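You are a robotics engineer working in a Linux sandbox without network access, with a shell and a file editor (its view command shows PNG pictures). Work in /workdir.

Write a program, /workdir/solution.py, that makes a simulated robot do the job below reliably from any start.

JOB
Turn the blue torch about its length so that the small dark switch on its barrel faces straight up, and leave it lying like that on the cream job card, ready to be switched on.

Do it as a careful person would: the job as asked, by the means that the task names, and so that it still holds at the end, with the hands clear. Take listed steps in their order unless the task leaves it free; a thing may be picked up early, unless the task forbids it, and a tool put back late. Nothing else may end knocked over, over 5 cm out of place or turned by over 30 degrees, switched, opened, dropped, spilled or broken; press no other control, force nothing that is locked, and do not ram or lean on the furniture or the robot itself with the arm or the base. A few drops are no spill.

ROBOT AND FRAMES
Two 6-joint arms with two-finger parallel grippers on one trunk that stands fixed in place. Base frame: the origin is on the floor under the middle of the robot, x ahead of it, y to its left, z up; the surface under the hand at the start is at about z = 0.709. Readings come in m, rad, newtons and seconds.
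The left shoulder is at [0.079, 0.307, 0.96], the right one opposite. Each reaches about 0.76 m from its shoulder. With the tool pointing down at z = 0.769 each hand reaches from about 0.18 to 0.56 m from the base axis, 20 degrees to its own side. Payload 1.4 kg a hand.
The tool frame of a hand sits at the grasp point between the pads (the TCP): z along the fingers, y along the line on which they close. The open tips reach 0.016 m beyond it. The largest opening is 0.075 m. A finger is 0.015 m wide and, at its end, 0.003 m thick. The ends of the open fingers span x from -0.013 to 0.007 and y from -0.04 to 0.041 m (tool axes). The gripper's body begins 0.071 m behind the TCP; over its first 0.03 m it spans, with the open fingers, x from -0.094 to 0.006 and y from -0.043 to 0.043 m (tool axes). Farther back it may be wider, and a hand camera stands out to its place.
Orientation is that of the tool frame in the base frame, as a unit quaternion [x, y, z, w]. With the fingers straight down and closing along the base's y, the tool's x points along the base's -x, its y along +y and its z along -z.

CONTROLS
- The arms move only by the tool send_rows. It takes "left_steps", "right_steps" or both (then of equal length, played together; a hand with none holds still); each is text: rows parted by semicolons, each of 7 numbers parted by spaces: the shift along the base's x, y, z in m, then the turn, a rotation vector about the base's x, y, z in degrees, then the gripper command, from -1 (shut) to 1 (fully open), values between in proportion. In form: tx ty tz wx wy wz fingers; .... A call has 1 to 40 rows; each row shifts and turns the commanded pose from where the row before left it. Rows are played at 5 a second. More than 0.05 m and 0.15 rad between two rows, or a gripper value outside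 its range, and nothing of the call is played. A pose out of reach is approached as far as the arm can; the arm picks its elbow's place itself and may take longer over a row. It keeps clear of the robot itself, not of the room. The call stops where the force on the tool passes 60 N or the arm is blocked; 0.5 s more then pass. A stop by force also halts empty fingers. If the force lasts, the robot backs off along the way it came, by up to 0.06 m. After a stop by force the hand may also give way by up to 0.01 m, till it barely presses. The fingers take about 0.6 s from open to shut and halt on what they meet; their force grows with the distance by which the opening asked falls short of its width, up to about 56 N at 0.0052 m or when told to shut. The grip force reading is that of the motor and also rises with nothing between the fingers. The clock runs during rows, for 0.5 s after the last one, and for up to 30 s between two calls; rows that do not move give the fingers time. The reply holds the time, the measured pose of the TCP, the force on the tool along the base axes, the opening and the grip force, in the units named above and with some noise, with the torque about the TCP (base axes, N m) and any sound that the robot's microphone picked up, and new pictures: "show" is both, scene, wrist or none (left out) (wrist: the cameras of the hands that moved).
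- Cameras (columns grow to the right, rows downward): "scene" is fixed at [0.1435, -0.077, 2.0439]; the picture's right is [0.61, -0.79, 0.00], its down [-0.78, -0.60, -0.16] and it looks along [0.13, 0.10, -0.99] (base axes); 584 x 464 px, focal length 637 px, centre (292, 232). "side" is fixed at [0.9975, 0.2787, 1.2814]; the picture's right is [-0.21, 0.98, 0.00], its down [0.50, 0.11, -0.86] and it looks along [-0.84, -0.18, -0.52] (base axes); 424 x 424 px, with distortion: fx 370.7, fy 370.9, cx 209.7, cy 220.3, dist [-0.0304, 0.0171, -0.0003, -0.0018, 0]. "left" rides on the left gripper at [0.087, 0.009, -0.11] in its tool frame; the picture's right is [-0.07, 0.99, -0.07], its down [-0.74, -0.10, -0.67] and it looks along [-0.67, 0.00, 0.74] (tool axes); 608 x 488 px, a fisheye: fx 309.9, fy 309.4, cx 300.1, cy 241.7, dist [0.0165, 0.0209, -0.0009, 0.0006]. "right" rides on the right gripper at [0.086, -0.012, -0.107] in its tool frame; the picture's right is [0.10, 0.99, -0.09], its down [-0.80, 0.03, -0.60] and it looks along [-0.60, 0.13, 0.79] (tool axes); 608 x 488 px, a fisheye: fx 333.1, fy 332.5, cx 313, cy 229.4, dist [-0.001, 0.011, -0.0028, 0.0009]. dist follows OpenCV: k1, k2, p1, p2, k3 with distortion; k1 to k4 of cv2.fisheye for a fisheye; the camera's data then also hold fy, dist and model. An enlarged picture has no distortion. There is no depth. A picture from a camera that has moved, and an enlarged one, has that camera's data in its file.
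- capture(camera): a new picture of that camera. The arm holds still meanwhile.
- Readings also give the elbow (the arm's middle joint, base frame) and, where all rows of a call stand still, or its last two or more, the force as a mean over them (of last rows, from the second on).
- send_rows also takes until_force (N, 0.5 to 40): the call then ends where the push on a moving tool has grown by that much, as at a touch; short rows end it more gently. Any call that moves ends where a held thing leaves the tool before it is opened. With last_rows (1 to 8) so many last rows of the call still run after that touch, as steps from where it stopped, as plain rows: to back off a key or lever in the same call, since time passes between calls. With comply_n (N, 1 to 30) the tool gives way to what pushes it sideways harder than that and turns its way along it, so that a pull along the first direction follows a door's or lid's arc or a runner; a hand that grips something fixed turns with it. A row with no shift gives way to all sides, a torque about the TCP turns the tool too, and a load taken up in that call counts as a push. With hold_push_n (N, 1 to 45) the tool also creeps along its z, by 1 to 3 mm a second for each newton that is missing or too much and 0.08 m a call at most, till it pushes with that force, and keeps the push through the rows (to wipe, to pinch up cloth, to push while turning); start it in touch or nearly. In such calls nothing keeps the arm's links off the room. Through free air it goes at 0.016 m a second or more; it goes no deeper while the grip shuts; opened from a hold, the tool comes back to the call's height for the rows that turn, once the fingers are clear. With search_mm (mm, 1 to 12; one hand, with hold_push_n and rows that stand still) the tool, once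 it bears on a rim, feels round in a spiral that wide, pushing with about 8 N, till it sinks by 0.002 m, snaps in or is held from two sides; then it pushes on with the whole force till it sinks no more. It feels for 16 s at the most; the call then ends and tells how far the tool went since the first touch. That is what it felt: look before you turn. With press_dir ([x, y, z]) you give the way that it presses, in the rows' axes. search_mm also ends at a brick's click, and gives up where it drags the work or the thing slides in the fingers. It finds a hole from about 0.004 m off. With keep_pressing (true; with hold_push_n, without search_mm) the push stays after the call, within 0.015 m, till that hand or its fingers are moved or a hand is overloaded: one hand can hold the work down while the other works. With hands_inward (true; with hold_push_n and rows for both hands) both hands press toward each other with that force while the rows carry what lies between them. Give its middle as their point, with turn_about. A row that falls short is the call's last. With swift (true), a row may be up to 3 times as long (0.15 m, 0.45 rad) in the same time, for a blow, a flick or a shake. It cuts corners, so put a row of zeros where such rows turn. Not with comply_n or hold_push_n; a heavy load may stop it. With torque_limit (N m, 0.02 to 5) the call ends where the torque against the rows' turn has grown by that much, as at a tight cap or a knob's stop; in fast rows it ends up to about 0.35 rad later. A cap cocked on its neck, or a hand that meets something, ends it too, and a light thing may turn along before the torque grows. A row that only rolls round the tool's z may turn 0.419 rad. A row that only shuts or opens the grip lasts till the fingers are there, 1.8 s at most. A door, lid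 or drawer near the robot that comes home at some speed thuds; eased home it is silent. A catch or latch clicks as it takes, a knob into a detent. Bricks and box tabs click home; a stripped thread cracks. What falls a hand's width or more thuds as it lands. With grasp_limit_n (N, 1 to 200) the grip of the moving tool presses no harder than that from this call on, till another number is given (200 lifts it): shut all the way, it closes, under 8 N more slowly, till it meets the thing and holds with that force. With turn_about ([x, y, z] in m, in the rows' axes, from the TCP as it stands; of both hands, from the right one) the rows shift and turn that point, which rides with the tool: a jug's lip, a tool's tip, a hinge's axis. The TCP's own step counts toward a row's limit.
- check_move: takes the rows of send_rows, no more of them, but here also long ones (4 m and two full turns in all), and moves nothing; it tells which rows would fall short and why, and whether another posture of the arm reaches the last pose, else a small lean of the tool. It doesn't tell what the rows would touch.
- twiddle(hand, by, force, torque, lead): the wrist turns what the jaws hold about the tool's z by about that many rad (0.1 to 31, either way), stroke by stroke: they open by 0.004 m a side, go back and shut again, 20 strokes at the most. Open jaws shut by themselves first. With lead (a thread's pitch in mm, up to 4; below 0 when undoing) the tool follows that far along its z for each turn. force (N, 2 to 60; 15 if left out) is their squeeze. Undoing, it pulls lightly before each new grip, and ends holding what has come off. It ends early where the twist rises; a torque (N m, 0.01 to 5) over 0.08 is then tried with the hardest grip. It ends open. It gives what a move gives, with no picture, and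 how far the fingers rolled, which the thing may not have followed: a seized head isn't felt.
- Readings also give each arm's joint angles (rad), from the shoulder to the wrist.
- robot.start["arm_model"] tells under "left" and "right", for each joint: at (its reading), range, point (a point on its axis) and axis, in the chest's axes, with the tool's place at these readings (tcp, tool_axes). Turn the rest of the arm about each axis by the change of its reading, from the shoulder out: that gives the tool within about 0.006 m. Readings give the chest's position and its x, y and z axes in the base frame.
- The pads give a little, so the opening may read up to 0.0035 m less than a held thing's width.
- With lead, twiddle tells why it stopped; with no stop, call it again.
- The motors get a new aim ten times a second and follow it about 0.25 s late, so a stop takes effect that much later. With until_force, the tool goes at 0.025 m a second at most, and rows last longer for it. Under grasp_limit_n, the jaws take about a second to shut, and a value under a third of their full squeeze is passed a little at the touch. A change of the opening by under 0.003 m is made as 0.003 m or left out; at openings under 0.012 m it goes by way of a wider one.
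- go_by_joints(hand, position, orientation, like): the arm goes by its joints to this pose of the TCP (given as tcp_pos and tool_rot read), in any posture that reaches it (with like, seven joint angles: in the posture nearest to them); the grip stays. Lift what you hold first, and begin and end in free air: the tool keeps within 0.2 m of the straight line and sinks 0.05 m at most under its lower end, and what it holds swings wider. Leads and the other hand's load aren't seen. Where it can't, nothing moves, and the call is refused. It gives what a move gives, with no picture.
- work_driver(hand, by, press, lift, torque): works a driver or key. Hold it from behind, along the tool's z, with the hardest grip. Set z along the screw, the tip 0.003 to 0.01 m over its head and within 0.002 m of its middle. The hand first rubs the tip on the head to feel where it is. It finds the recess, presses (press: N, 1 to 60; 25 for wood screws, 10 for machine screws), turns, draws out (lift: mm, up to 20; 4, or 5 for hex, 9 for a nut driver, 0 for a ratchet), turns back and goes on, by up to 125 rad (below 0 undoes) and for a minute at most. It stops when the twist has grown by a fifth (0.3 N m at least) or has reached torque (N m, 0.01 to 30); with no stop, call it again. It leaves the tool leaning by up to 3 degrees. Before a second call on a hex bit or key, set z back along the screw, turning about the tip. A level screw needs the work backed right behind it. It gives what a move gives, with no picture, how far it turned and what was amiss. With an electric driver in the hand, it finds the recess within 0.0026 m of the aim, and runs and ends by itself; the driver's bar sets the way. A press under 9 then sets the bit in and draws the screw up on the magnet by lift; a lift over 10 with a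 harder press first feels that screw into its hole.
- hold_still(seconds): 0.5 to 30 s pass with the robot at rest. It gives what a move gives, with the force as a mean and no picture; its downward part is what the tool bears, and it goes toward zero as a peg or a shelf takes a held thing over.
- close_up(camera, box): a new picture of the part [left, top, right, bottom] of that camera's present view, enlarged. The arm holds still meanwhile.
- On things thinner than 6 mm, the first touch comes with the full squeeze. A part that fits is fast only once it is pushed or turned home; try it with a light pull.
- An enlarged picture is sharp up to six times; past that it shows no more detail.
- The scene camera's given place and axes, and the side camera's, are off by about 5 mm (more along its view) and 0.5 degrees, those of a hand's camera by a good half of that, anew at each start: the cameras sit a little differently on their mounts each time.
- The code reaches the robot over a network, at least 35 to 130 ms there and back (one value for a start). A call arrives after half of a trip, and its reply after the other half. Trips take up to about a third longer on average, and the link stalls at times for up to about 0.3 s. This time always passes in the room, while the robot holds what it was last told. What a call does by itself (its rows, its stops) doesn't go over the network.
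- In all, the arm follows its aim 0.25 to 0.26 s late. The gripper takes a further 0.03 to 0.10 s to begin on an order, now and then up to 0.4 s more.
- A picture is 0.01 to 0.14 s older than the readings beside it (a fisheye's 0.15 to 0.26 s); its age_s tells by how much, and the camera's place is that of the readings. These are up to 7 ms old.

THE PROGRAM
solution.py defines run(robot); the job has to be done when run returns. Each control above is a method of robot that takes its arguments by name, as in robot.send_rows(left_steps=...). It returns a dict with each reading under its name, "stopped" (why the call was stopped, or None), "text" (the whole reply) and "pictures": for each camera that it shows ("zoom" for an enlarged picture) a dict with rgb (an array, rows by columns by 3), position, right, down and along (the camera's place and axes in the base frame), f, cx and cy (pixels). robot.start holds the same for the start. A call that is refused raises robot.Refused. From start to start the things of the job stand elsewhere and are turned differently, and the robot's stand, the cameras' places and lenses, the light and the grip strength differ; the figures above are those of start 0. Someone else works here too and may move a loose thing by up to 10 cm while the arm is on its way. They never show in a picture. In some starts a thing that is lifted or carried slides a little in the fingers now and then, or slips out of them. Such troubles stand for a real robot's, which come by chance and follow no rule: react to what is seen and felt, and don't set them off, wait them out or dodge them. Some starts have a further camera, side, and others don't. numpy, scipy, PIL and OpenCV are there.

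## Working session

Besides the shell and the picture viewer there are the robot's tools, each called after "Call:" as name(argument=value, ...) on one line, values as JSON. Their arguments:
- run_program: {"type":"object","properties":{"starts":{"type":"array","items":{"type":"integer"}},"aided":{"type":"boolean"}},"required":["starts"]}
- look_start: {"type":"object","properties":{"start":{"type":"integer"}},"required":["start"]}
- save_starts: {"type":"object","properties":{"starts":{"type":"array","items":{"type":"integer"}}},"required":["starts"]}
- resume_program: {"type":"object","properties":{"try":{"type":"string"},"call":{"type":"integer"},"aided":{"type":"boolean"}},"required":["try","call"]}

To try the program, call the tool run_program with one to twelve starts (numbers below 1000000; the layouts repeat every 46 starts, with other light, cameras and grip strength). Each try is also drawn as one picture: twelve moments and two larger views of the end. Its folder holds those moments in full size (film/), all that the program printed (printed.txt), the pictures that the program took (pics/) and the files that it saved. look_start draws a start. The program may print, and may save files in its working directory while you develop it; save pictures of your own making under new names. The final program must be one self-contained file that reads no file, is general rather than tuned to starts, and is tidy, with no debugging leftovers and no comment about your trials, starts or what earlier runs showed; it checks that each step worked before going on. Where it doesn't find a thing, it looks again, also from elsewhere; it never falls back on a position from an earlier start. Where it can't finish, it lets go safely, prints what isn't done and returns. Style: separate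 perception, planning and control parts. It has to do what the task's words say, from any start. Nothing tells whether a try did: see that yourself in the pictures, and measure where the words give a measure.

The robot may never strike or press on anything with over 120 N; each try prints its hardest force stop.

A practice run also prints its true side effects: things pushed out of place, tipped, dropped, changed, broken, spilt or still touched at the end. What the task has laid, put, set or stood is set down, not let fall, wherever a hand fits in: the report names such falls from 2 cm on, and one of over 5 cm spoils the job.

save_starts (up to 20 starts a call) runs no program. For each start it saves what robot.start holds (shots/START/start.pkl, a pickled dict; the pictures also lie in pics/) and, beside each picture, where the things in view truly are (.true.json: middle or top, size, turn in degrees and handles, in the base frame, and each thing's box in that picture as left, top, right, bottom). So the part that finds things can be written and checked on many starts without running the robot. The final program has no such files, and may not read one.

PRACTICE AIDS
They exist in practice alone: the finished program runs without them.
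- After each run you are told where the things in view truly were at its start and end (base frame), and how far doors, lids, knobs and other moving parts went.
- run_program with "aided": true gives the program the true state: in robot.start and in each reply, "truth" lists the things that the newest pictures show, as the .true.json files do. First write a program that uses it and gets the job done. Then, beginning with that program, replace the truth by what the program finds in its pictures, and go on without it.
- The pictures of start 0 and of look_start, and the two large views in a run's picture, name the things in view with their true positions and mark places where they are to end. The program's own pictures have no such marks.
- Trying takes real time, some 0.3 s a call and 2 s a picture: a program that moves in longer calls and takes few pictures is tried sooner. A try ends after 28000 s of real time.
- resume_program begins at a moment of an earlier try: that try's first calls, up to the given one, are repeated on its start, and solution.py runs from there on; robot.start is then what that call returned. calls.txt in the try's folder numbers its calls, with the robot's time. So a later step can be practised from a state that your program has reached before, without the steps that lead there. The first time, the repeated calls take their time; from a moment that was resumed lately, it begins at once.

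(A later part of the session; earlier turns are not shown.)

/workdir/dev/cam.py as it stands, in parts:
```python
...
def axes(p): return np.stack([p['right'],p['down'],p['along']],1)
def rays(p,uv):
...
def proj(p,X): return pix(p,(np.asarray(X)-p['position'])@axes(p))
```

```bash
cd /workdir/dev; cat > prof.py <<'E'
import pickle
from cam import *
from scipy import ndimage as ni
from PIL import Image
# rectified side-on view of the torch, through its axis
out=[]
for s,cam in((3,'scene'),(1,'scene')):
    o=pickle.load(open(f'../runs/003_start{s}/probe.pkl','rb'))
    t=o['start']['truth'][0];p=o[(0,'torch',cam)]['pictures']['zoom']
    c=np.array(t['centre']);a=-np.array([np.cos(np.radians(t['yaw'])),np.sin(np.radians(t['yaw'])),0.05])
    v=c-p['position'];b=np.cross(a,v);b/=np.linalg.norm(b);L=t['size'][0]
    S,B=np.meshgrid(np.arange(-.7,.7,.001),np.arange(-.22,.22,.001))
    uv=proj(p,c+L*(S[...,None]*a+B[...,None]*b)).astype(np.float32)
    out.append(cv2.remap(p['rgb'],uv[...,0],uv[...,1],cv2.INTER_CUBIC))
    print(np.degrees(np.arccos(a@v/np.linalg.norm(v))))
Image.fromarray(np.vstack(out)).save('c.png')
E
python3 prof.py; cat > stats.py <<'E'
import pickle,json
from cam import *
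rows=[]
for s in range(36):
    d=pickle.load(open(f'../shots/{s}/start.pkl','rb'))
    for c,p in d['pictures'].items():
        th=json.load(open(f'../shots/{s}/pics/000_{c}.true.json'))['things'];T={t['name']:t for t in th}
        im=cv2.GaussianBlur(p['rgb'].astype(np.float32),(0,0),1)
        g=im.reshape(-1,3);g=g[(g.mean(1)>25)&(g.mean(1)<160)&(np.ptp(g,axis=1)<0.3*g.max(1))]
        wb=np.median(g/g.mean(1,keepdims=True),0);w=im/wb
        bl=(w[...,2]-w[...,0])/(w[...,2]+w[...,0]+20);hue=(w[...,1]-w[...,0])/(w[...,2]-w[...,0]+1e-3)
        b=np.clip(T['torch']['box'],0,None);m=np.zeros(bl.shape,bool);m[b[1]:b[3],b[0]:b[2]]=1
        b=np.clip(T['job card']['box'],0,None);k=np.zeros(bl.shape,bool);k[b[1]:b[3],b[0]:b[2]]=1
        lum=w[...,:2].mean(2);ref=np.median(g.mean(1))
        t=m&(bl>.2);o=~m&(bl>.2);k&=(lum>1.5*ref)&(bl<-.04)
        f=lambda x,m:np.median(x[m]) if m.sum()>300 else np.nan
        rows.append([ref,*wb,f(bl,t),f(hue,t),f(w[...,2],t)/ref,f(bl,o),f(hue,o),f(w[...,2],o)/ref,f(bl,k),f(lum,k)/ref,f((w[...,0]-w[...,1])/(w[...,0]+w[...,1]+1),k)])
    if 'dark green tray' in T:
        t,y=T['torch'],T['dark green tray'];R=Rot.from_euler('z',y['yaw'],degrees=True).as_matrix()
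        a=np.array([np.cos(np.radians(t['yaw'])),np.sin(np.radians(t['yaw'])),0]);L=t['size'][0]
        l=lambda x:(np.array(x)-y['centre'])@R
        print(s,'z %.3f head to outer edge %.0f tail %.0f headr %.0f front gap %.0f'%(t['foot_top_z'][0]-y['foot_top_z'][0],1e3*(y['size'][1]/2-l(t['centre']+.38*L*a)[1]),1e3*(y['size'][1]/2-l(t['centre']-.5*L*a)[1]),t['size'][1]*500,1e3*(y['size'][0]/2-l(t['centre']+.5*L*a)[0])),y['size'][2])
rows=np.array(rows)
for n,c in zip('ref wr wg wb torch_bl torch_hue torch_B other_bl other_hue other_B card_bl card_lum card_rg'.split(),rows.T): print(n,np.round(np.nanpercentile(c,[0,5,50,95,100]),2))
E
python3 stats.py
```

```text
64.0282671514706
99.0805275597282Traceback (most recent call last):
  File "/workdir/dev/stats.py", line 13, in <module>
    b=np.clip(T['job card']['box'],0,None);k=np.zeros(bl.shape,bool);k[b[1]:b[3],b[0]:b[2]]=1
              ~~~~~~~~~~~~~^^^^^^^
KeyError: 'box'
```

View /workdir/dev/c.png

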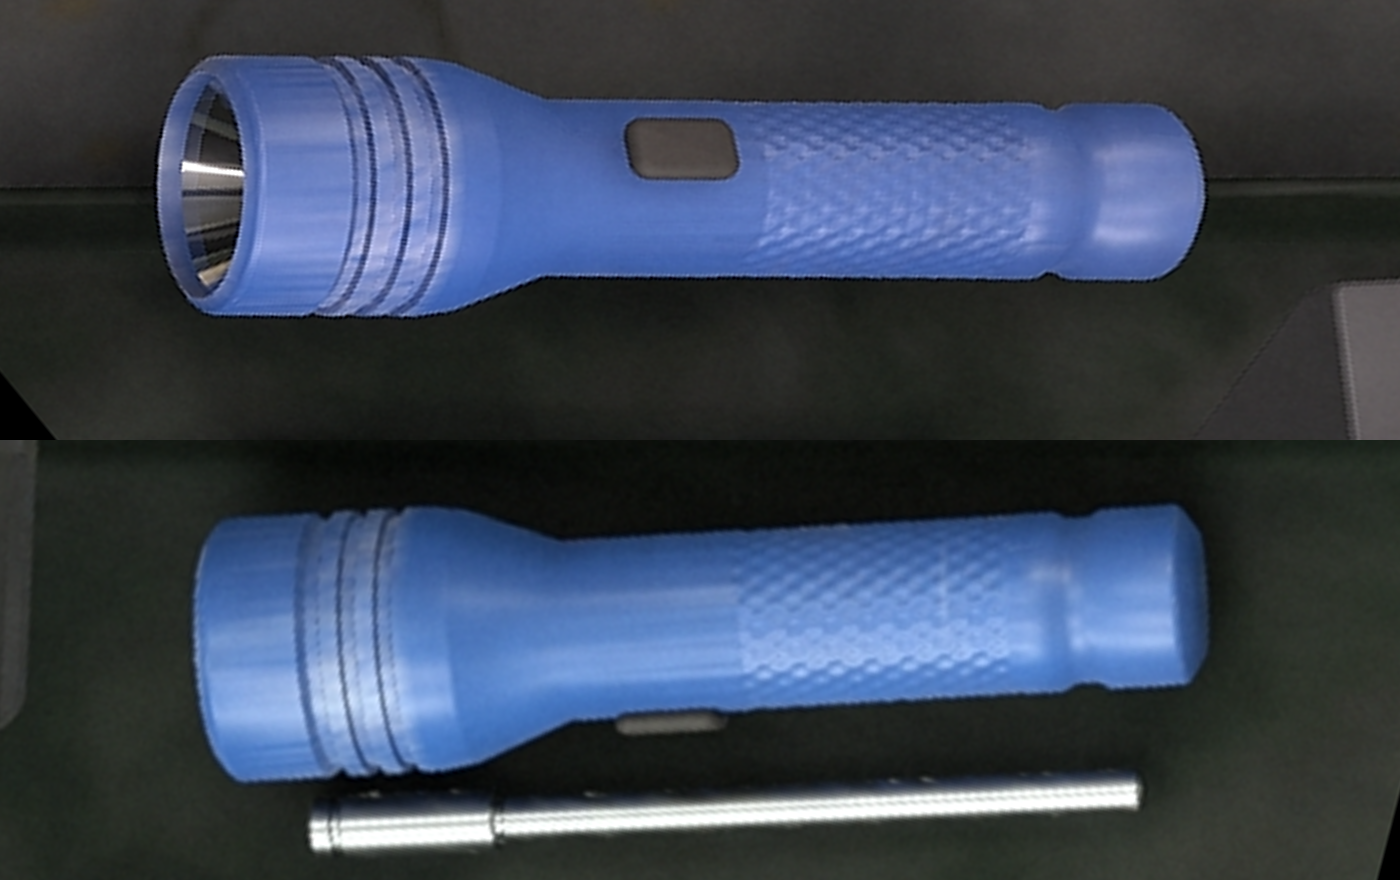

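```bash
cd /workdir/dev; sed -i "s/T\['job card'\]\['box'\]/T['job card'].get('box',[0]*4)/; s/T\['torch'\]\['box'\]/T['torch'].get('box',[0]*4)/" stats.py; python3 stats.py
```

```text
2 z 0.004 head to outer edge 41 tail 35 headr 25 front gap 14 0.031
3 z 0.029 head to outer edge 3 tail 3 headr 22 front gap 50 0.03
4 z 0.002 head to outer edge 26 tail 26 headr 23 front gap 47 0.028
5 z 0.030 head to outer edge -1 tail -1 headr 22 front gap 61 0.03
6 z 0.004 head to outer edge 29 tail 29 headr 24 front gap 62 0.03
8 z 0.028 head to outer edge 2 tail 2 headr 22 front gap 44 0.028
10 z 0.004 head to outer edge 28 tail 27 headr 23 front gap 68 0.029
11 z 0.004 head to outer edge 27 tail 27 headr 22 front gap 56 0.03
12 z 0.000 head to outer edge -45 tail -45 headr 22 front gap 38 0.029
13 z 0.004 head to outer edge 29 tail 26 headr 22 front gap 62 0.034
15 z 0.000 head to outer edge -25 tail -22 headr 24 front gap 13 0.031
16 z 0.029 head to outer edge 1 tail 1 headr 22 front gap 53 0.029
17 z 0.003 head to outer edge 25 tail 21 headr 20 front gap 54 0.027
18 z 0.004 head to outer edge 28 tail 28 headr 22 front gap 63 0.028
19 z 0.033 head to outer edge 2 tail 2 headr 24 front gap 60 0.033
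21 z 0.000 head to outer edge -24 tail -21 headr 23 front gap 29 0.03
23 z 0.029 head to outer edge -0 tail -0 headr 20 front gap 50 0.028
24 z 0.004 head to outer edge 27 tail 27 headr 21 front gap 59 0.03
26 z -0.011 head to outer edge 40 tail 40 headr 22 front gap 62 0.033
27 z 0.004 head to outer edge 26 tail 26 headr 22 front gap 49 0.029
29 z 0.000 head to outer edge -23 tail -20 headr 22 front gap 13 0.033
31 z 0.030 head to outer edge 2 tail 2 headr 24 front gap 50 0.031
32 z 0.000 head to outer edge -20 tail -20 headr 22 front gap 23 0.032
33 z 0.031 head to outer edge -0 tail 5 headr 22 front gap 50 0.031
34 z 0.027 head to outer edge 2 tail 2 headr 22 front gap 41 0.027
35 z 0.003 head to outer edge 30 tail 30 headr 22 front gap 48 0.026
ref [42.19 48.44 57.64 69.06 90.28]
wr [0.86 0.96 1.01 1.06 1.09]
wg [0.96 0.97 1.02 1.06 1.08]
wb [0.88 0.91 0.96 1.02 1.06]
torch_bl [0.25 0.28 0.31 0.35 0.38]
torch_hue [0.2  0.21 0.28 0.34 0.35]
torch_B [1.34 1.85 2.48 3.13 3.24]
other_bl [0.21 0.27 0.35 0.42 0.44]
other_hue [0.33 0.36 0.43 0.5  1.45]
other_B [0.64 0.84 1.32 2.05 2.32]
card_bl [-0.13 -0.11 -0.09 -0.06 -0.05]
card_lum [2.36 2.61 3.09 3.66 3.8 ]
card_rg [-0.01  0.02  0.03  0.04  0.05]
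```

```bash
cd /workdir; cat > dev/exp_base.py <<'E'
import numpy as np, pickle, time
from scipy.spatial.transform import Rotation as Rot
np.set_printoptions(precision=4,suppress=True,linewidth=200)
DOWN=np.diag([-1.,1,-1])
def ori(yaw,pitch,roll): return (Rot.from_euler('z',yaw,degrees=True)*Rot.from_euler('x',roll,degrees=True)*Rot.from_euler('y',-pitch,degrees=True)).as_matrix()@DOWN
class X:
    def __init__(s,robot):
        s.robot=robot;s.r=robot.start;s.g={'left':1,'right':1};s.log=[]
    def pose(s,h): return np.array(s.r[h+'_tcp_pos']),Rot.from_quat(s.r[h+'_tool_rot']).as_matrix()
    def go(s,h,p,R,it=1,step=0.025,still=0,**kw):
        for k in range(it):
            p0,R0=s.pose(h);g=s.g[h]
            w=Rot.from_matrix(R@R0.T).as_rotvec();d=np.array(p)-p0
            n=int(max(np.linalg.norm(d)/step,np.linalg.norm(w)/0.1))+1
            row=' '.join(f'{v:.6f}' for v in [*(d/n),*np.degrees(w/n),g])
            s.r=r=s.robot.send_rows(**{h+'_steps':';'.join([row]*n+[f'0 0 0 0 0 0 {g}']*still)},**kw)
            p0,R0=s.pose(h)
            print(h,np.array(p),'err',np.round((p0-p)*1e3,1),np.round(np.degrees(Rot.from_matrix(R0@R.T).as_rotvec()),1),r[h+'_ft_force'],r[h+'_grip_width'],r['stopped'],[l for l in r['text'].split('\n') if not l.startswith(('left_','right_','chest','clock')) and 'joints allow' not in l])
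        return r
    def grip(s,h,w,**kw):
        s.g[h]=g=max(-1,2*w/0.075-1)
        s.r=r=s.robot.send_rows(**{h+'_steps':';'.join([f'0 0 0 0 0 0 {g}']*3)},**kw)
        print('grip',w,r[h+'_grip_width'],r[h+'_finger_force'],r[h+'_ft_force'],r[h+'_tcp_pos'],r['stopped'])
    def zoom(s,cam,c,rad,tag):
        p=s.robot.start['pictures'][cam]
        d=np.array(c)-p['position'];z=d@p['along']
        u=p['cx']+p['f']*(d@p['right'])/z;v=p['cy']+p['f']*(d@p['down'])/z
        h=p['f']*rad/z;H,W=p['rgb'].shape[:2]
        try: r=s.robot.close_up(camera=cam,box=[max(0,int(u-h)),max(0,int(v-h)),min(W,int(u+h)),min(H,int(v+h))])
        except s.robot.Refused as e: print(e);return
        s.log.append((tag,cam,s.r,r));return r
    def cap(s,cam,tag):
        r=s.robot.capture(camera=cam);s.log.append((tag,cam,s.r,r));return r
    def truth(s,r,name='torch'): return [t for t in r['truth'] if t['name']==name][0]
    def end(s):
        pickle.dump((s.robot.start,s.log),open('log.pkl','wb'));print(' '*2500)
E
cat dev/exp_base.py - > solution.py <<'E'
def run(robot):
    x=X(robot);s=robot.start;h='right'
    card=np.array(x.truth(s,'job card')['centre']);t=x.truth(s);L=t['size'][0]
    x.go('left',[0.25,0.38,1.0],ori(-30,10,0))
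    x.go(h,[0.36,0.0,0.95],ori(0,0,40))
    x.go(h,[0.34,0.05,0.92],ori(0,0,90),2)
    x.zoom('scene',[0.34,-0.02,0.92],0.13,'xz')
    x.go(h,[0.36,0.0,0.95],ori(0,0,40))
    x.go(h,[0.40,-0.03,0.95],ori(35,30,0))
    x.go(h,[0.45,0.1,0.95],ori(45,100,0),2)
    x.zoom('scene',[0.40,0.05,0.95],0.13,'yz')
    x.go(h,[0.40,-0.03,0.95],ori(35,30,0))
    yaw=t['yaw']+180;a=np.array([np.cos(np.radians(yaw)),np.sin(np.radians(yaw)),0])
    off=np.array([0.002,0.002,0.002])
    g=np.array(t['centre'])+[0,0,-0.003+0.009]+off
    x.go(h,g+[0,0,0.08],ori(yaw,15,0));x.grip(h,0.18*L+0.008)
    x.go(h,g+[0,0,0.03],ori(yaw,15,0),3);x.cap(h,'pre')
    x.go(h,g,ori(yaw,15,0),3,step=0.005);x.cap(h,'down')
    x.grip(h,0,grasp_limit_n=30);r=x.cap(h,'held');print(x.truth(r))
    x.go(h,g+[0,0,0.04],ori(yaw,15,0),step=0.008);r=x.cap(h,'lift');print(x.truth(r))
    g=np.r_[card[:2],g[2]]
    for k,roll in enumerate([0,-6,-6,-6,-6,-6,-12,-12,-12,-12,20,20]):
        x.go(h,g+[0,0,0.02],ori(yaw,15,roll),2)
        x.go(h,g+[0,0,0.004],ori(yaw,15,roll),step=0.004)
        x.go(h,g+[0,0,-0.002],ori(yaw,15,roll),step=0.003);r=x.cap(h,'set');print('TT set',roll,x.truth(r))
        x.grip(h,0.18*L+0.012)
        x.go(h,g+[0,0,0.04],ori(yaw,15,roll),step=0.008)
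        x.go(h,g+[0,0,0.04],ori(yaw,15,0),still=10);r=x.cap(h,'free');t=x.truth(r);print('TT free',t)
        g=np.r_[t['centre'][:2]+off[:2],g[2]]
        x.go(h,g+[0,0,0.02],ori(yaw,15,0),2)
        x.go(h,g,ori(yaw,15,0),2,step=0.005)
        x.grip(h,0);r=x.cap(h,'held');print('TT held',x.truth(r))
    x.grip(h,0.06);x.go(h,g+[0,0,0.1],ori(yaw,15,0))
    x.end()
E
```

```text
(no output)
```

Call:
run_program(starts=[21], aided=true)

```text
start 21: the program ran to its end; ended at 249 s after 207 calls; force stops 0; side effects: none; picture: runs/005_start21/film.png
truly, at the start (base frame, m): torch middle [0.333, 0.095, 0.801], turned -174.0 degrees; job card middle [0.314, -0.073, 0.778], turned 143.0 degrees; shaft blank middle [0.361, 0.173, 0.786], turned -85.0 degrees; dark green tray middle [0.377, 0.231, 0.793], turned -175.0 degrees; shaft blank middle [0.589, -0.257, 0.976], turned 6.0 degrees; shaft blank middle [0.595, -0.245, 0.972], turned 8.0 degrees; shaft blank middle [0.61, -0.207, 0.975], turned -169.0 degrees; shaft blank middle [0.609, -0.255, 0.967], turned 4.0 degrees; shaft blank middle [0.622, -0.242, 0.964], turned -2.0 degrees; shaft blank middle [0.63, -0.264, 0.967], turned 3.0 degrees; driving dog middle [0.478, -0.363, 0.784], turned 153.0 degrees; shaft blank middle [0.639, -0.281, 0.968], turned -4.0 degrees; shaft blank middle [0.664, -0.242, 0.962], turned -2.0 degrees; dog thumb screw middle [0.514, -0.381, 0.784], turned to 0.0 degrees (shut 0.0, open 810.0); shaft blank middle [0.651, -0.286, 0.961], turned -5.0 degrees; shaft blank middle [0.669, -0.278, 0.961], turned -5.0 degrees
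truly, at the end (base frame, m): torch middle [0.331, -0.117, 0.798], turned -175.0 degrees; job card middle [0.298, -0.086, 0.778], turned 139.0 degrees; dark green tray middle [0.377, 0.231, 0.793], turned -175.0 degrees; shaft blank middle [0.361, 0.173, 0.786], turned -85.0 degrees; shaft blank middle [0.61, -0.207, 0.975], turned -169.0 degrees; shaft blank middle [0.595, -0.245, 0.972], turned 8.0 degrees; red parts bin middle [0.472, 0.441, 0.806], turned -173.0 degrees; shaft blank middle [0.589, -0.257, 0.976], turned 6.0 degrees; steel shaft stand middle [0.416, 0.551, 0.798], turned 146.0 degrees; driving dog middle [0.478, -0.363, 0.784], turned 153.0 degrees; shaft blank middle [0.609, -0.255, 0.967], turned 4.0 degrees; shaft blank middle [0.622, -0.242, 0.964], turned -2.0 degrees; dog thumb screw middle [0.514, -0.381, 0.784], turned to 0.0 degrees (shut 0.0, open 810.0); shaft blank middle [0.63, -0.264, 0.967], turned 3.0 degrees; shaft blank middle [0.639, -0.281, 0.968], turned -4.0 degrees; shaft blank middle [0.664, -0.242, 0.962], turned -2.0 degrees
truly, parts that move: dog thumb screw turns from 0 (shut) to 810 (open) degrees: 0 at the start, 0 to 0 on the way, 0 at the end; yellow gauge case lid turns from 0 (shut) to 110 (open) degrees: -0 at the start, -0 to -0 on the way, -0 at the end
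```

```bash
cd /workdir; R=runs/005_start21; head -36 $R/printed.txt | cut -c1-170; grep TT $R/printed.txt | sed -E "s/'name': 'torch', |'size': [^]]*\], |'foot_top_z': [^]]*\], |'//g"; python3 - <<'E'
import pickle,sys
sys.path.insert(0,'dev')
from cam import *
from PIL import Image
st,log=pickle.load(open('runs/005_start21/log.pkl','rb'))
ims=[]
for tag,cam,rd,r in log[:2]:
    p=r['pictures']['zoom'];t=np.array(rd['right_tcp_pos']);R=Rot.from_quat(rd['right_tool_rot']).as_matrix()
    A,Z=np.meshgrid(np.arange(-.15,.15,.0005),np.arange(-.2,.05,.0005))
    X=t+A[...,None]*R[:,0 if tag=='xz' else 1]+Z[...,None]*R[:,2]+(0 if tag=='xz' else -0.03*R[:,0])
    uv=proj(p,X).astype(np.float32);im=cv2.remap(p['rgb'],uv[...,0],uv[...,1],cv2.INTER_CUBIC)
    im=np.clip(im*1.8,0,255).astype(np.uint8)
    im[::40,::4]=255;im[::4,20::40]=255;im[400,:]=[255,0,0];im[:,300]=[255,0,0]
    ims.append(im)
b=np.hstack([cv2.resize(l[3]['pictures']['right']['rgb'],(600,480)) for l in(log[2],log[6])])
Image.fromarray(np.vstack([np.hstack(ims),b])).save('dev/c.png')
E
```

```text
left [0.25 0.38 1.  ] err [0.9 0.9 2.4] [0.1 0.1 0.3] [2.3, -0.6, 0.4] 0.075 None []
right [0.36 0.   0.95] err [ 1.4 -2.   6. ] [-0.2 -1.   0.4] [-1.0, -0.8, 1.8] 0.075 None []
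right [0.34 0.05 0.92] err [ 1.   2.  -2.8] [0.3 0.6 0.1] [-1.5, -1.4, 3.0] 0.075 None []
right [0.34 0.05 0.92] err [-1.3  0.3 -5.7] [-0.2  0.5  0.2] [2.7, 0.2, -3.7] 0.075 None []
right [0.36 0.   0.95] err [-2.4 -1.4  6.6] [0.5 0.  0.3] [3.0, -0.1, 0.8] 0.075 None []
right [ 0.4  -0.03  0.95] err [ 1.8  1.3 -6.8] [-0.6  0.8 -0.6] [6.9, 4.4, 1.8] 0.075 None []
right [0.45 0.1  0.95] err [ 0.  -3.3  3.8] [ 0.2 -0.7 -0.5] [-3.0, -4.5, 2.9] 0.075 None []
right [0.45 0.1  0.95] err [0.  0.1 1.3] [-0.  -0.5 -0.1] [-0.1, -0.2, -0.8] 0.075 None []
right [ 0.4  -0.03  0.95] err [-2.7  4.1  0.2] [0.5 0.1 0.5] [-2.9, -2.5, -1.7] 0.075 None []
right [0.335 0.097 0.889] err [ 3.4 -2.5 -1. ] [ 0.3  0.2 -0.3] [-6.0, -9.9, -1.5] 0.075 None []
grip 0.039139999999999994 0.039 0.0 [-3.5, -4.9, -1.2] [0.3389, 0.0955, 0.8888] None
right [0.335 0.097 0.839] err [1.  0.9 4.5] [ 0.3 -0.3 -0.1] [2.5, 4.3, 1.4] 0.039 None []
right [0.335 0.097 0.839] err [0.1 0.2 0.3] [ 0.  -0.1 -0.1] [1.2, 1.1, 1.5] 0.039 None []
right [0.335 0.097 0.839] err [-0.3  0.6 -0. ] [ 0.  -0.1 -0.1] [0.3, -0.4, 1.6] 0.039 None []
right [0.335 0.097 0.809] err [-1.  -1.4  4.2] [-0.7  0.   0.2] [0.9, -0.2, 4.0] 0.0389 None []
right [0.335 0.097 0.809] err [-0.5 -1.7  2.4] [-0.7 -0.1  0.2] [-0.4, -0.5, 4.1] 0.0388 None []
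right [0.335 0.097 0.809] err [-0.2 -2.  -1.1] [-0.2  0.1  0.1] [0.9, 1.0, 3.5] 0.0388 None []
grip 0 0.0306 25.8 [1.1, -0.4, 4.1] [0.3356, 0.0978, 0.8068] None
{'name': 'torch', 'centre': [0.334, 0.094, 0.801], 'size': [0.173, 0.046, 0.046], 'yaw': -175.0, 'tilt': 0, 'foot_top_z': [0.778, 0.824], 'handles': [[0.358, 0.096, 0.796
right [0.335 0.097 0.849] err [ -4.   -5.9 -27.2] [-1.7  1.7 -0.2] [-1.0, -0.7, -3.9] 0.0306 None []
{'name': 'torch', 'centre': [0.328, 0.087, 0.814], 'size': [0.173, 0.046, 0.046], 'yaw': -175.0, 'tilt': 3, 'foot_top_z': [0.788, 0.841], 'handles': [[0.352, 0.09, 0.809]
right [ 0.314 -0.073  0.829] err [-1.   4.9 10.9] [ 0.4 -0.3 -0.1] [4.2, 4.8, -2.5] 0.0306 None []
right [ 0.314 -0.073  0.829] err [1.8 2.8 5. ] [ 0.9 -0.8 -0.2] [0.9, 1.3, -0.2] 0.0306 None []
right [ 0.314 -0.073  0.813] err [0.7 0.  1.2] [ 0.5 -0.3 -0. ] [1.6, 2.3, -0.3] 0.0306 None []
right [ 0.314 -0.073  0.807] err [-1.  -2.1 -2.1] [-0.5  0.7  0.3] [-2.6, -1.3, 0.6] 0.0306 None []
TT set 0 {'name': 'torch', 'centre': [0.308, -0.077, 0.801], 'size': [0.173, 0.046, 0.046], 'yaw': -174.0, 'tilt': 0, 'foot_top_z': [0.778, 0.824], 'handles': [[0.332, -0
grip 0.04314 0.0426 0.1 [-2.0, -1.4, 0.2] [0.3135, -0.0747, 0.805] None
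right [ 0.314 -0.073  0.849] err [-1.  -0.8 -5.4] [-0.4  0.7  0.1] [3.2, 3.2, -2.4] 0.0426 None []
right [ 0.314 -0.073  0.849] err [ 0.8 -0.2  0.8] [ 0.2 -0.3 -0.2] [1.0, 1.3, -2.2] 0.0426 None []
TT free {'name': 'torch', 'centre': [0.308, -0.077, 0.801], 'size': [0.173, 0.046, 0.046], 'yaw': -175.0, 'tilt': 0, 'foot_top_z': [0.778, 0.824], 'handles': [[0.332, -0.
right [ 0.31  -0.075  0.829] err [ 3.7  4.3 11.7] [ 1.  -1.2 -0.1] [-0.9, -2.5, 3.0] 0.0426 None []
right [ 0.31  -0.075  0.829] err [-0.9 -1.1 -2. ] [-0.1 -0.1 -0.2] [0.5, 0.2, 2.3] 0.0426 None []
right [ 0.31  -0.075  0.809] err [-0.4  0.3 -1.2] [ 0.  -0.1  0.1] [0.0, -0.5, 1.9] 0.0426 None []
right [ 0.31  -0.075  0.809] err [-0.2  0.2 -1.1] [ 0.  -0.1  0.1] [-1.2, -1.3, 2.1] 0.0426 None []
grip 0 0.0304 25.8 [-1.6, -0.7, 1.3] [0.31, -0.0752, 0.8079] None
TT held {'name': 'torch', 'centre': [0.309, -0.077, 0.801], 'size': [0.173, 0.046, 0.046], 'yaw': -174.0, 'tilt': 0, 'foot_top_z': [0.778, 0.824], 'handles': [[0.332, -0.
TT set 0 {centre: [0.308, -0.077, 0.801], yaw: -174.0, tilt: 0, handles: [[0.332, -0.074, 0.796]]}
TT free {centre: [0.308, -0.077, 0.801], yaw: -175.0, tilt: 0, handles: [[0.332, -0.074, 0.796]]}
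TT held {centre: [0.309, -0.077, 0.801], yaw: -174.0, tilt: 0, handles: [[0.332, -0.074, 0.796]]}
TT set -6 {centre: [0.309, -0.077, 0.802], yaw: -175.0, tilt: 6, handles: [[0.333, -0.074, 0.797]]}
TT free {centre: [0.311, -0.079, 0.801], yaw: -175.0, tilt: 0, handles: [[0.334, -0.076, 0.796]]}
TT held {centre: [0.311, -0.08, 0.801], yaw: -175.0, tilt: 0, handles: [[0.335, -0.077, 0.796]]}
TT set -6 {centre: [0.314, -0.079, 0.803], yaw: -175.0, tilt: 6, handles: [[0.338, -0.076, 0.798]]}
TT free {centre: [0.315, -0.081, 0.801], yaw: -175.0, tilt: 0, handles: [[0.339, -0.078, 0.796]]}
TT held {centre: [0.315, -0.082, 0.801], yaw: -175.0, tilt: 0, handles: [[0.339, -0.079, 0.796]]}
TT set -6 {centre: [0.316, -0.081, 0.802], yaw: -175.0, tilt: 6, handles: [[0.34, -0.079, 0.798]]}
TT free {centre: [0.318, -0.084, 0.801], yaw: -174.0, tilt: 0, handles: [[0.342, -0.08, 0.796]]}
TT held {centre: [0.318, -0.085, 0.801], yaw: -175.0, tilt: 0, handles: [[0.342, -0.082, 0.796]]}
TT set -6 {centre: [0.321, -0.085, 0.802], yaw: -175.0, tilt: 5, handles: [[0.345, -0.082, 0.798]]}
TT free {centre: [0.322, -0.086, 0.801], yaw: -175.0, tilt: 0, handles: [[0.346, -0.083, 0.796]]}
TT held {centre: [0.322, -0.086, 0.801], yaw: -175.0, tilt: 0, handles: [[0.346, -0.083, 0.796]]}
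TT set -6 {centre: [0.324, -0.086, 0.802], yaw: -175.0, tilt: 6, handles: [[0.348, -0.083, 0.798]]}
TT free {centre: [0.324, -0.088, 0.801], yaw: -175.0, tilt: 0, handles: [[0.348, -0.085, 0.796]]}
TT held {centre: [0.324, -0.087, 0.801], yaw: -175.0, tilt: 0, handles: [[0.348, -0.085, 0.796]]}
TT set -12 {centre: [0.326, -0.089, 0.803], yaw: -175.0, tilt: 12, handles: [[0.35, -0.087, 0.798]]}
TT free {centre: [0.326, -0.093, 0.801], yaw: -176.0, tilt: 0, handles: [[0.35, -0.091, 0.796]]}
TT held {centre: [0.326, -0.093, 0.801], yaw: -176.0, tilt: 0, handles: [[0.35, -0.091, 0.796]]}
TT set -12 {centre: [0.328, -0.093, 0.802], yaw: -176.0, tilt: 12, handles: [[0.352, -0.092, 0.797]]}
TT free {centre: [0.329, -0.101, 0.801], yaw: -175.0, tilt: 0, handles: [[0.352, -0.098, 0.796]]}
TT held {centre: [0.329, -0.101, 0.801], yaw: -175.0, tilt: 0, handles: [[0.353, -0.098, 0.796]]}
TT set -12 {centre: [0.328, -0.102, 0.802], yaw: -175.0, tilt: 12, handles: [[0.352, -0.1, 0.798]]}
TT free {centre: [0.329, -0.107, 0.801], yaw: -175.0, tilt: 0, handles: [[0.353, -0.104, 0.796]]}
TT held {centre: [0.329, -0.107, 0.801], yaw: -175.0, tilt: 0, handles: [[0.353, -0.104, 0.796]]}
TT set -12 {centre: [0.33, -0.108, 0.802], yaw: -175.0, tilt: 12, handles: [[0.354, -0.106, 0.797]]}
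TT free {centre: [0.33, -0.115, 0.801], yaw: -173.0, tilt: 0, handles: [[0.354, -0.112, 0.796]]}
TT held {centre: [0.33, -0.114, 0.801], yaw: -173.0, tilt: 0, handles: [[0.354, -0.111, 0.796]]}
TT set 20 {centre: [0.33, -0.112, 0.803], yaw: -173.0, tilt: 20, handles: [[0.354, -0.107, 0.799]]}
TT free {centre: [0.33, -0.114, 0.8], yaw: -175.0, tilt: 36, handles: [[0.353, -0.109, 0.796]]}
TT held {centre: [0.33, -0.117, 0.8], yaw: -175.0, tilt: 36, handles: [[0.353, -0.111, 0.796]]}
TT set 20 {centre: [0.331, -0.112, 0.802], yaw: -174.0, tilt: 56, handles: [[0.354, -0.106, 0.8]]}
TT free {centre: [0.331, -0.114, 0.798], yaw: -175.0, tilt: 72, handles: [[0.354, -0.108, 0.796]]}
TT held {centre: [0.331, -0.117, 0.798], yaw: -175.0, tilt: 72, handles: [[0.354, -0.111, 0.796]]}
```

View /workdir/dev/c.png

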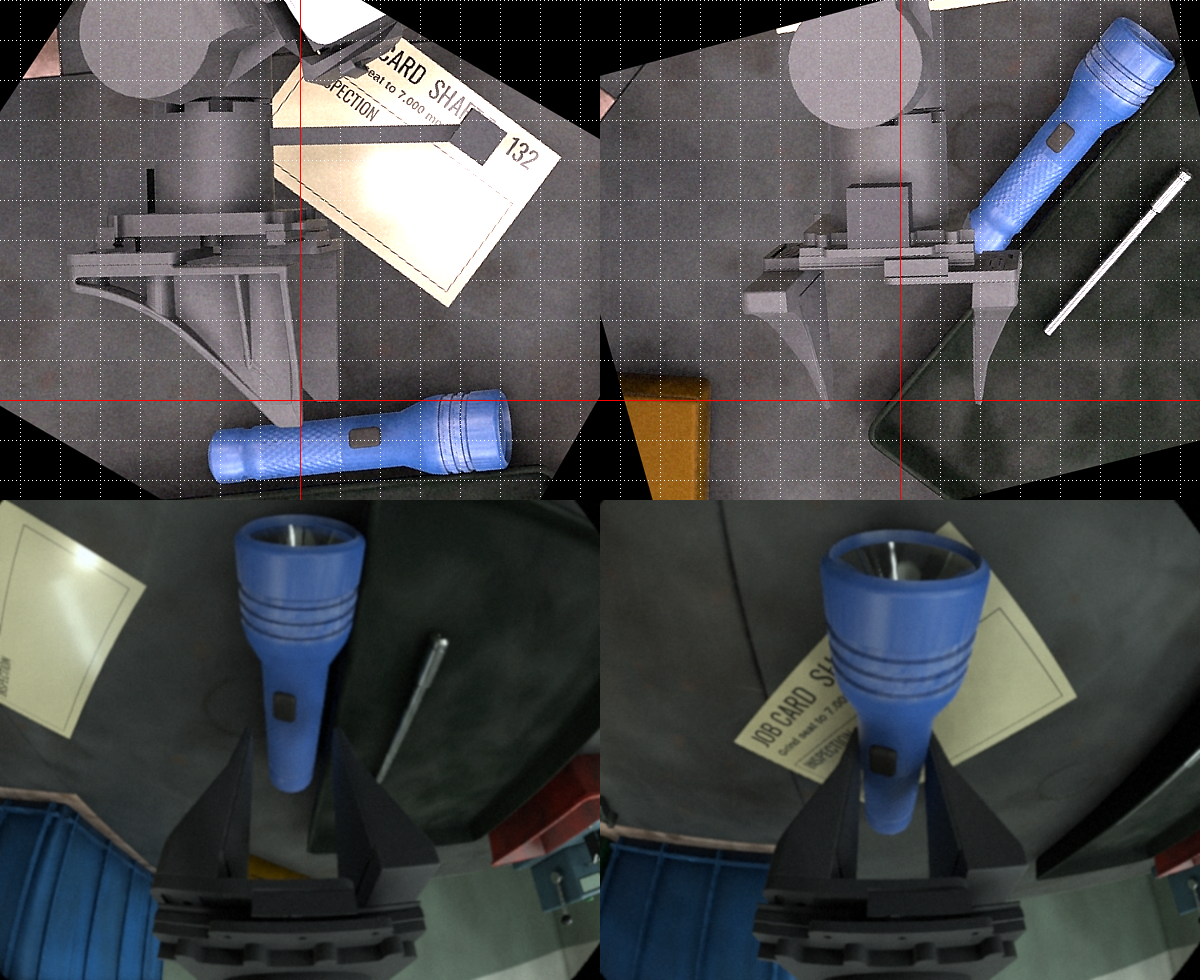

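```bash
cd /workdir/dev; cat > tf.py <<'E'
from cam import *
from scipy import ndimage as ni
from scipy.optimize import least_squares
PROFILE=np.array([(0,0),(0,.118),(.012,.132),(.225,.132),(.26,.127),(.365,.09),(.85,.09),(.87,.085),(.895,.092),(.98,.092),(.997,.065),(1,0)])
def sdf_table(prof):
    s,r=np.meshgrid(np.arange(-1,2,.004),np.arange(0,1,.004),indexing='ij');P=np.stack([s,r],-1)
    best=np.full(s.shape,9.)
    for a,b in zip(prof,prof[1:]):
        t=np.clip((P-a)@(b-a)/((b-a)@(b-a)),0,1);best=np.minimum(best,np.linalg.norm(P-a-t[...,None]*(b-a),axis=-1))
    ins=(s>0)&(s<1)&(r<np.interp(s,prof[1:,0],prof[1:,1]))
    return np.where(ins,-best,best)
SDF=sdf_table(PROFILE)
def miss(o,d,c,a,L,SDF=SDF):
    o=(o-c)/L;oa=o@a;da=d@a;op=o-oa*a;dp=d-da[:,None]*a
    n=np.linalg.norm(dp,axis=1)+1e-6;t=-(dp@op)/n**2;b=np.linalg.norm(op+t[:,None]*dp,axis=1)
    s0=oa+t*da+.5;k=da/n
    mid=(np.clip(s0,0,1)-s0)*k/(1+k*k);span=.16
    for N in(17,9,7):
        u=mid[:,None]+np.linspace(-span,span,N)
        v=ni.map_coordinates(SDF,[(s0[:,None]+k[:,None]*u+1)/.004,np.hypot(b[:,None],u)/.004],order=1,mode='nearest')
        mid=u[np.arange(len(u)),v.argmin(1)];span*=2/(N-1)
    return v.min(1)*L
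def balance(rgb):
    im=cv2.GaussianBlur(rgb.astype(np.float32),(0,0),.8)
    g=im[::3,::3].reshape(-1,3);g=g[(g.mean(1)>20)&(g.mean(1)<130)&(np.ptp(g,axis=1)<0.3*g.max(1))]
    return im/np.median(g/g.mean(1,keepdims=True),0)
def outline(mask,feat):
    c=max(cv2.findContours(mask.astype(np.uint8),cv2.RETR_EXTERNAL,cv2.CHAIN_APPROX_NONE)[0],key=len)[:,0].astype(float)
    t=ni.gaussian_filter1d(c,2.5,axis=0,order=1,mode='wrap');n=np.c_[-t[:,1],t[:,0]];n/=np.linalg.norm(n,axis=1,keepdims=True)+1e-9
    k=np.arange(-4,4.1,.5);P=c[:,None]+k[:,None]*n[:,None]
    v=ni.map_coordinates(feat,[P[...,1],P[...,0]],order=1,mode='nearest')
    g=np.maximum(-np.diff(v,axis=1),0)**2+1e-9
    e=c+n*((g@(k[1:]-.25))/g.sum(1))[:,None]
    H,W=mask.shape;ok=(c>3).all(1)&(c<[W-4,H-4]).all(1)
    return e[ok]+.5
def torch_pts(p,c):
    w=balance(p['rgb']);bl=(w[...,2]-w[...,0])/(w[...,2]+w[...,0]+20)
    m=ni.binary_fill_holes(ni.binary_closing(ni.binary_opening(bl>.14,iterations=1),iterations=2));lab,n=ni.label(m)
    uv=proj(p,c);d=np.zeros(m.shape,np.uint8);cv2.circle(d,tuple(np.int32(uv)),50,1,-1)
    l=np.bincount(lab[d>0])[1:].argmax()+1
    return outline(lab==l,w[...,2]-w[...,0]),bl
def ax(x): return np.array([np.cos(x[3])*np.cos(x[4]),np.sin(x[3])*np.cos(x[4]),np.sin(x[4])])
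def switch(p,bl,c,a,L,W=.03,H=.104):
    up=np.array([0,0,1.])-a[2]*a;up/=np.linalg.norm(up);sd=np.cross(a,up)
    o=(p['position']-c)/L;D=np.hypot(o@up,o@sd);view=np.arctan2(o@sd,o@up)
    psi=np.arcsin(np.linspace(-.88,.88,177))
    def band(s0,s1):
        X=c+L*((np.linspace(s0,s1,9)-.5)[:,None,None]*a+.09*(np.cos(view+psi)[:,None]*up+np.sin(view+psi)[:,None]*sd))
        uv=proj(p,X)-.5;return ni.map_coordinates(bl,[uv[...,1],uv[...,0]],order=1).mean(0)
    sh=-.008*(o@a)/D
    ref=band(.56,.6)/2+band(.37,.395)/2;dark=1-band(.445+sh,.485+sh)/np.maximum(ref,1e-3)
    b=lambda r,t:r*np.sin(t)/(D-r*np.cos(t))
    phi=np.radians(np.arange(-80,80,.25))
    E=np.array([b(np.hypot(W,h),phi+sg*np.arctan2(W,h)) for h in(.085,H) for sg in(-1,1)])
    cum=np.cumsum(dark-.5)-(dark-.5)/2;bb=b(.09,psi)
    sc=np.interp(E.max(0),bb,cum)-np.interp(E.min(0),bb,cum)
    # centre of the dark run
    k=sc.argmax();inn=(bb>E.min(0)[k]-.012/D)&(bb<E.max(0)[k]+.012/D)&(dark>.5)
    mid=(bb[inn].min()+bb[inn].max())/2;ph=np.interp(mid,(E.max(0)+E.min(0))/2,phi)
    return np.round([np.degrees(view),np.degrees(view+phi[k]),np.degrees(view+ph),np.ptp(bb[inn])/np.ptp(E[:,k])],2)
if __name__=='__main__':
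    import pickle
    V=[]
    for s in(3,1):
        o=pickle.load(open(f'../runs/003_start{s}/probe.pkl','rb'))
        for cam in('scene','side'): V.append((s,cam,o[(0,'torch',cam)]['pictures']['zoom'],o['start']['truth'][0]))
    st,log=pickle.load(open('../runs/005_start21/log.pkl','rb'))
    for l in log[:3]+log[5:7]: V.append((21,l[1],list(l[3]['pictures'].values())[0],[t for t in l[3]['truth'] if t['name']=='torch'][0]))
    import json
    for s in(5,7,8,12,13,14,15,16,19,23,24,31,32,33,34):
        d=pickle.load(open(f'../shots/{s}/start.pkl','rb'));V.append((s,'scene0',d['pictures']['scene'],json.load(open(f'../shots/{s}/pics/000_scene.true.json'))['things'][0]))
    for s,cam,p,t in V:
        uv,bl=torch_pts(p,t['centre']);d=rays(p,uv[::3])@axes(p).T;L=t['size'][0]/1.012
        x=np.r_[t['centre'],np.radians(t['yaw']+180),-.05];x[2]-=.003
        for fs in(5,1,.3): x=least_squares(lambda x:np.r_[1e3*miss(p['position'],d,x[:3],ax(x),L),(x[4]+.052)*10],x,loss='cauchy',f_scale=fs,x_scale=[.01]*3+[.1]*2,diff_step=1e-4).x
        r=1e3*miss(p['position'],d,x[:3],ax(x),L)
        w=balance(p['rgb'])
        try: sw=switch(p,w[...,2]-w[...,0],x[:3],ax(x),L)
        except Exception as e: sw=None
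        print(s,cam,np.round((x[:3]-t['centre'])*1e3,1),np.round(np.degrees(x[3:])-[t['yaw']+180,0],1),'res %.2f'%np.median(abs(r)),sw)
E
python3 tf.py
```

```text
3 scene [  4.1  -6.6 -14.3] [ 0.4 -2.7] res 0.11 [-7.16 18.09 18.08  1.  ]
3 side [-3.2  2.9 -3.6] [-0.2 -3.9] res 0.13 [-7.07 18.68 18.73  1.  ]
1 scene [ 1.1 -5.3 -1.9] [-3.4 -2.9] res 0.16 None
1 side [ 3.3 -1.3  5.4] [-3.4 -2.7] res 0.09 None
21 scene [-0.1 -3.9 -3.8] [ 0.1 -2. ] res 0.15 [ 8.54 18.54 18.34  1.06]
21 scene [ 0.  -3.7 -5.2] [ 0.2 -2.9] res 0.17 [ 8.55 18.55 18.35  1.06]
21 right [-5.4  3.4 28.2] [ 2.9 24.9] res 0.86 None
21 right [-0.2  2.6  4.1] [ 0.3 -4.8] res 0.15 [ 3.12 17.37 17.9   1.05]
21 right [-3.1  1.7 14.5] [ 2.3 13.6] res 1.23 [  1.87 -14.38 -11.17   1.14]
5 scene0 [  3.9   7.  -10.7] [ 0.2 -2.5] res 0.21 [12.72 19.97 19.77  1.04]
7 scene0 [ 3.6  1.5 -0.5] [ 0.2 -4.5] res 0.27 [-6.48 23.52 23.4   0.95]
8 scene0 [-1.2 -8.   2.9] [ 0.5 -2.5] res 0.13 [10.35 19.35 19.6   1.04]
12 scene0 [ -1.  12. -13.] [ 0.5 -2. ] res 0.22 [ 5.68 21.68 21.64  1.  ]
13 scene0 [ 2.8 -4.7 11.3] [ 0.5 -4.8] res 0.24 [12.25 20.   20.14  1.  ]
14 scene0 [ -0.3  -7.5 -10.3] [ 0.  -2.1] res 0.16 [ 0.8  19.05 19.3   1.01]
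15 scene0 [  9.4   1.6 -27.8] [ 5.4 10.9] res 0.40 [-18.64  18.86  16.08   0.85]
16 scene0 [ -1.    4.4 -16. ] [ 0.8 -3.5] res 0.19 [11.35 20.35 20.33  1.02]
19 scene0 [  4.3   3.  -16.1] [ 0.1 -1.6] res 0.14 [ 2.37 19.87 19.72  1.01]
23 scene0 [-0.7 -0.3 -8.2] [ 0.3 -2.3] res 0.15 [-9.2  21.8  21.59  0.99]
24 scene0 [ 2.4  0.4 -2.4] [ 0.1 -0.4] res 0.18 [ 3.14 19.14 19.37  1.01]
31 scene0 [-1.3  4.4 10.3] [ 0.1 -4.4] res 0.14 [-9.7  20.55 20.45  0.96]
32 scene0 [ 3.9  4.6 -6. ] [ 0.2 -0.4] res 0.19 [ 4.7  19.7  19.8   1.04]
33 scene0 [ 1.1 -6.9  1.1] [ 0.2 -5.5] res 0.21 [14.64 19.39 19.5   0.99]
34 scene0 [-1.2 -5.8 -5.4] [ 0.1 -3.2] res 0.14 [12.45 20.45 20.59  1.04]
```

```bash
cd /workdir/dev; cat > kin.py <<'E'
import numpy as np
from scipy.spatial.transform import Rotation as Rot
JO=[0,1,3,4,5,6]
class Arm:
    def __init__(s,st,h):
        m=st['arm_model'][h];s.at=np.array(m['at'])[JO];s.rng=np.array(m['range'])[JO]
        s.ax=np.array(m['axis'])[JO];s.ax/=np.linalg.norm(s.ax,axis=1,keepdims=True)
        s.pt=np.array(m['point'])[JO]+st['chest position'];s.tcp=np.array(m['tcp'])+st['chest position'];s.R=Rot.from_matrix(np.array(m['tool_axes']).T).as_matrix()
    def fk(s,q):
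        R=np.eye(3);t=np.zeros(3);A=[];P=[]
        for i in range(6):
            A.append(R@s.ax[i]);P.append(R@s.pt[i]+t)
            Q=Rot.from_rotvec(s.ax[i]*(q[i]-s.at[i])).as_matrix();t=t+R@(s.pt[i]-Q@s.pt[i]);R=R@Q
        p=R@s.tcp+t;A=np.array(A)
        return p,R@s.R,np.c_[np.cross(A,p-np.array(P)),A].T
    def ik(s,p,R,q):
        q=np.array(q,float)
        for _ in range(30):
            p0,R0,J=s.fk(q);e=np.r_[p-p0,Rot.from_matrix(R@R0.T).as_rotvec()]
            if abs(e).max()<1e-6: break
            q+=np.clip(np.linalg.solve(J.T@J+1e-5*np.eye(6),J.T@e),-.4,.4)
        return q
E
python3 - <<'E'
import pickle
from kin import *
np.set_printoptions(precision=2,suppress=True,linewidth=200)
for s,h,rg in((3,'right',range(1,8)),(3,'left',range(27,34)),(32,'right',range(1,20))):
    st,log=pickle.load(open(f'../runs/004_start{s}/log.pkl','rb'));A=Arm(st,h);prev=None
    for i in rg:
        _,p,R,r=log[i];q=np.array(r[h+'_joint angles'])[JO]
        qm=A.ik(np.array(r[h+'_tcp_pos']),Rot.from_quat(r[h+'_tool_rot']).as_matrix(),q);qc=A.ik(p,R,q)
        if prev is not None: print(s,h[0],'lag',np.degrees(qc-qm),'moved',np.degrees(q-prev),'q-ik',np.abs(np.degrees(q-qm)).max().round(2))
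        prev=q
E
```

```text
3 r lag [ 0.24  0.8  -0.85  0.31  0.38  0.2 ] moved [  7.79  13.01 -21.2    7.62  -0.11   7.16] q-ik 0.12
3 r lag [-0.09 -0.83  0.35 -0.27  0.31 -0.37] moved [ -4.53 -10.03  37.47 -26.41   0.    -4.18] q-ik 0.09
3 r lag [ 0.14 -0.35 -0.07  0.14  0.24  0.39] moved [  1.2   -1.15  14.9  -23.61   3.38   0.52] q-ik 0.09
3 r lag [-0.06  0.29  0.31 -0.25 -0.39 -0.21] moved [-11.69  -1.2    6.53 -10.6  -25.67  -6.13] q-ik 0.12
3 r lag [ 0.09  0.61 -0.41  0.12  0.25  0.17] moved [ 22.29   9.85 -19.19  26.81  48.99  15.53] q-ik 0.07
3 r lag [-0.22 -0.69  0.29 -0.26 -0.42 -0.18] moved [-10.2   -8.37  12.38 -15.81 -22.63  -9.  ] q-ik 0.07
3 l lag [-0.19 -0.44 -0.3   0.   -0.08 -0.23] moved [ -6.3  -16.79  31.8  -13.46   0.11  -6.07] q-ik 0.12
3 l lag [ 0.22  1.4  -1.42  0.18  0.01  0.29] moved [ 9.11 13.01 -6.42 -7.51 -0.11  8.77] q-ik 0.11
3 l lag [ 0.25 -0.47 -0.17 -0.06  0.3   0.59] moved [  1.83  -2.12  17.53 -23.03   4.81   1.32] q-ik 0.08
3 l lag [ 0.78  1.53 -1.34  0.53 -0.52  1.68] moved [  6.7   14.44 -27.04  27.62  21.37   6.19] q-ik 0.18
3 l lag [-0.03 -0.71  0.02 -0.23 -0.04 -0.14] moved [-15.01 -20.11  43.6  -49.5  -44.69  -8.31] q-ik 0.07
3 l lag [ 0.14  1.13 -1.37  1.06  0.39  0.2 ] moved [  8.37   4.01 -15.3   20.74  23.32   2.52] q-ik 0.06
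32 r lag [ 0.06  0.93 -0.84  1.38  0.08  0.24] moved [  8.14  15.58 -24.52   7.91  -0.11   7.51] q-ik 0.11
32 r lag [-0.27 -0.74  0.21 -0.3  -0.03 -0.31] moved [ -4.64 -17.07  46.24 -26.93   0.    -4.3 ] q-ik 0.12
32 r lag [ 0.05 -0.69  0.37 -0.25 -0.01  0.18] moved [  1.32  -4.13  16.9  -22.4    3.38   0.8 ] q-ik 0.08
32 r lag [-0.15 -0.34  0.19 -0.07 -0.44 -0.44] moved [-12.32  -2.81   8.08 -10.6  -25.78  -6.53] q-ik 0.11
32 r lag [ 0.03  0.42 -0.24  0.03  0.16  0.08] moved [ 23.15  12.61 -19.6   25.1   48.7   16.33] q-ik 0.07
32 r lag [-0.18 -0.7   0.28 -0.28 -0.24 -0.15] moved [-10.6   -9.8   11.52 -14.38 -22.52  -9.51] q-ik 0.14
32 r lag [-0.01 -0.59  0.44 -0.5   0.07  0.1 ] moved [  4.07 -16.62  17.76 -19.6    8.08   1.32] q-ik 0.06
32 r lag [-0.21  0.59 -0.57  0.46 -0.4  -0.11] moved [ -3.27   9.63 -14.5   18.39 -18.79 -49.39] q-ik 0.09
32 r lag [-0.07  0.17 -0.17  0.05  0.23  0.25] moved [ 0.06  2.29 -3.27  9.63 20.91 98.38] q-ik 0.13
32 r lag [-0.21  0.49 -0.22 -0.38 -0.39 -0.48] moved [ -0.86   3.38   0.69  -8.54 -10.2  -50.02] q-ik 0.16
32 r lag [ 0.03  0.4  -0.41  0.01 -0.4  -0.13] moved [ 0.06  0.63 -0.63  0.    0.    0.  ] q-ik 0.13
32 r lag [ 0.1   0.34 -0.23 -0.03 -0.29  0.07] moved [ 0.34  0.4  -0.57  0.11  0.    0.11] q-ik 0.05
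32 r lag [-0.08 -0.02  0.29 -0.15 -0.22 -0.14] moved [-0.11  0.    0.11  0.    0.    0.  ] q-ik 0.1
32 r lag [-0.31 -0.43  0.68 -0.36 -0.4  -0.47] moved [-0.23  0.    0.17  0.    0.   -0.17] q-ik 0.1
32 r lag [-0.24  0.1   0.48 -0.53 -0.34 -0.29] moved [ 0.    0.    0.69 -0.97  0.    0.  ] q-ik 0.12
32 r lag [-0.27  0.34  0.55 -0.51 -0.28 -0.29] moved [ 0.    0.29  0.4  -1.15  0.    0.  ] q-ik 0.12
32 r lag [-0.19  0.39  0.55 -0.56 -0.26 -0.21] moved [ 0.    2.52  2.01 -4.3   0.    0.  ] q-ik 0.21
32 r lag [ 0.16 -0.81  0.41 -0.29 -0.19  0.07] moved [ 0.74 -0.11  1.89 -0.8  -0.11  0.8 ] q-ik 0.12
```

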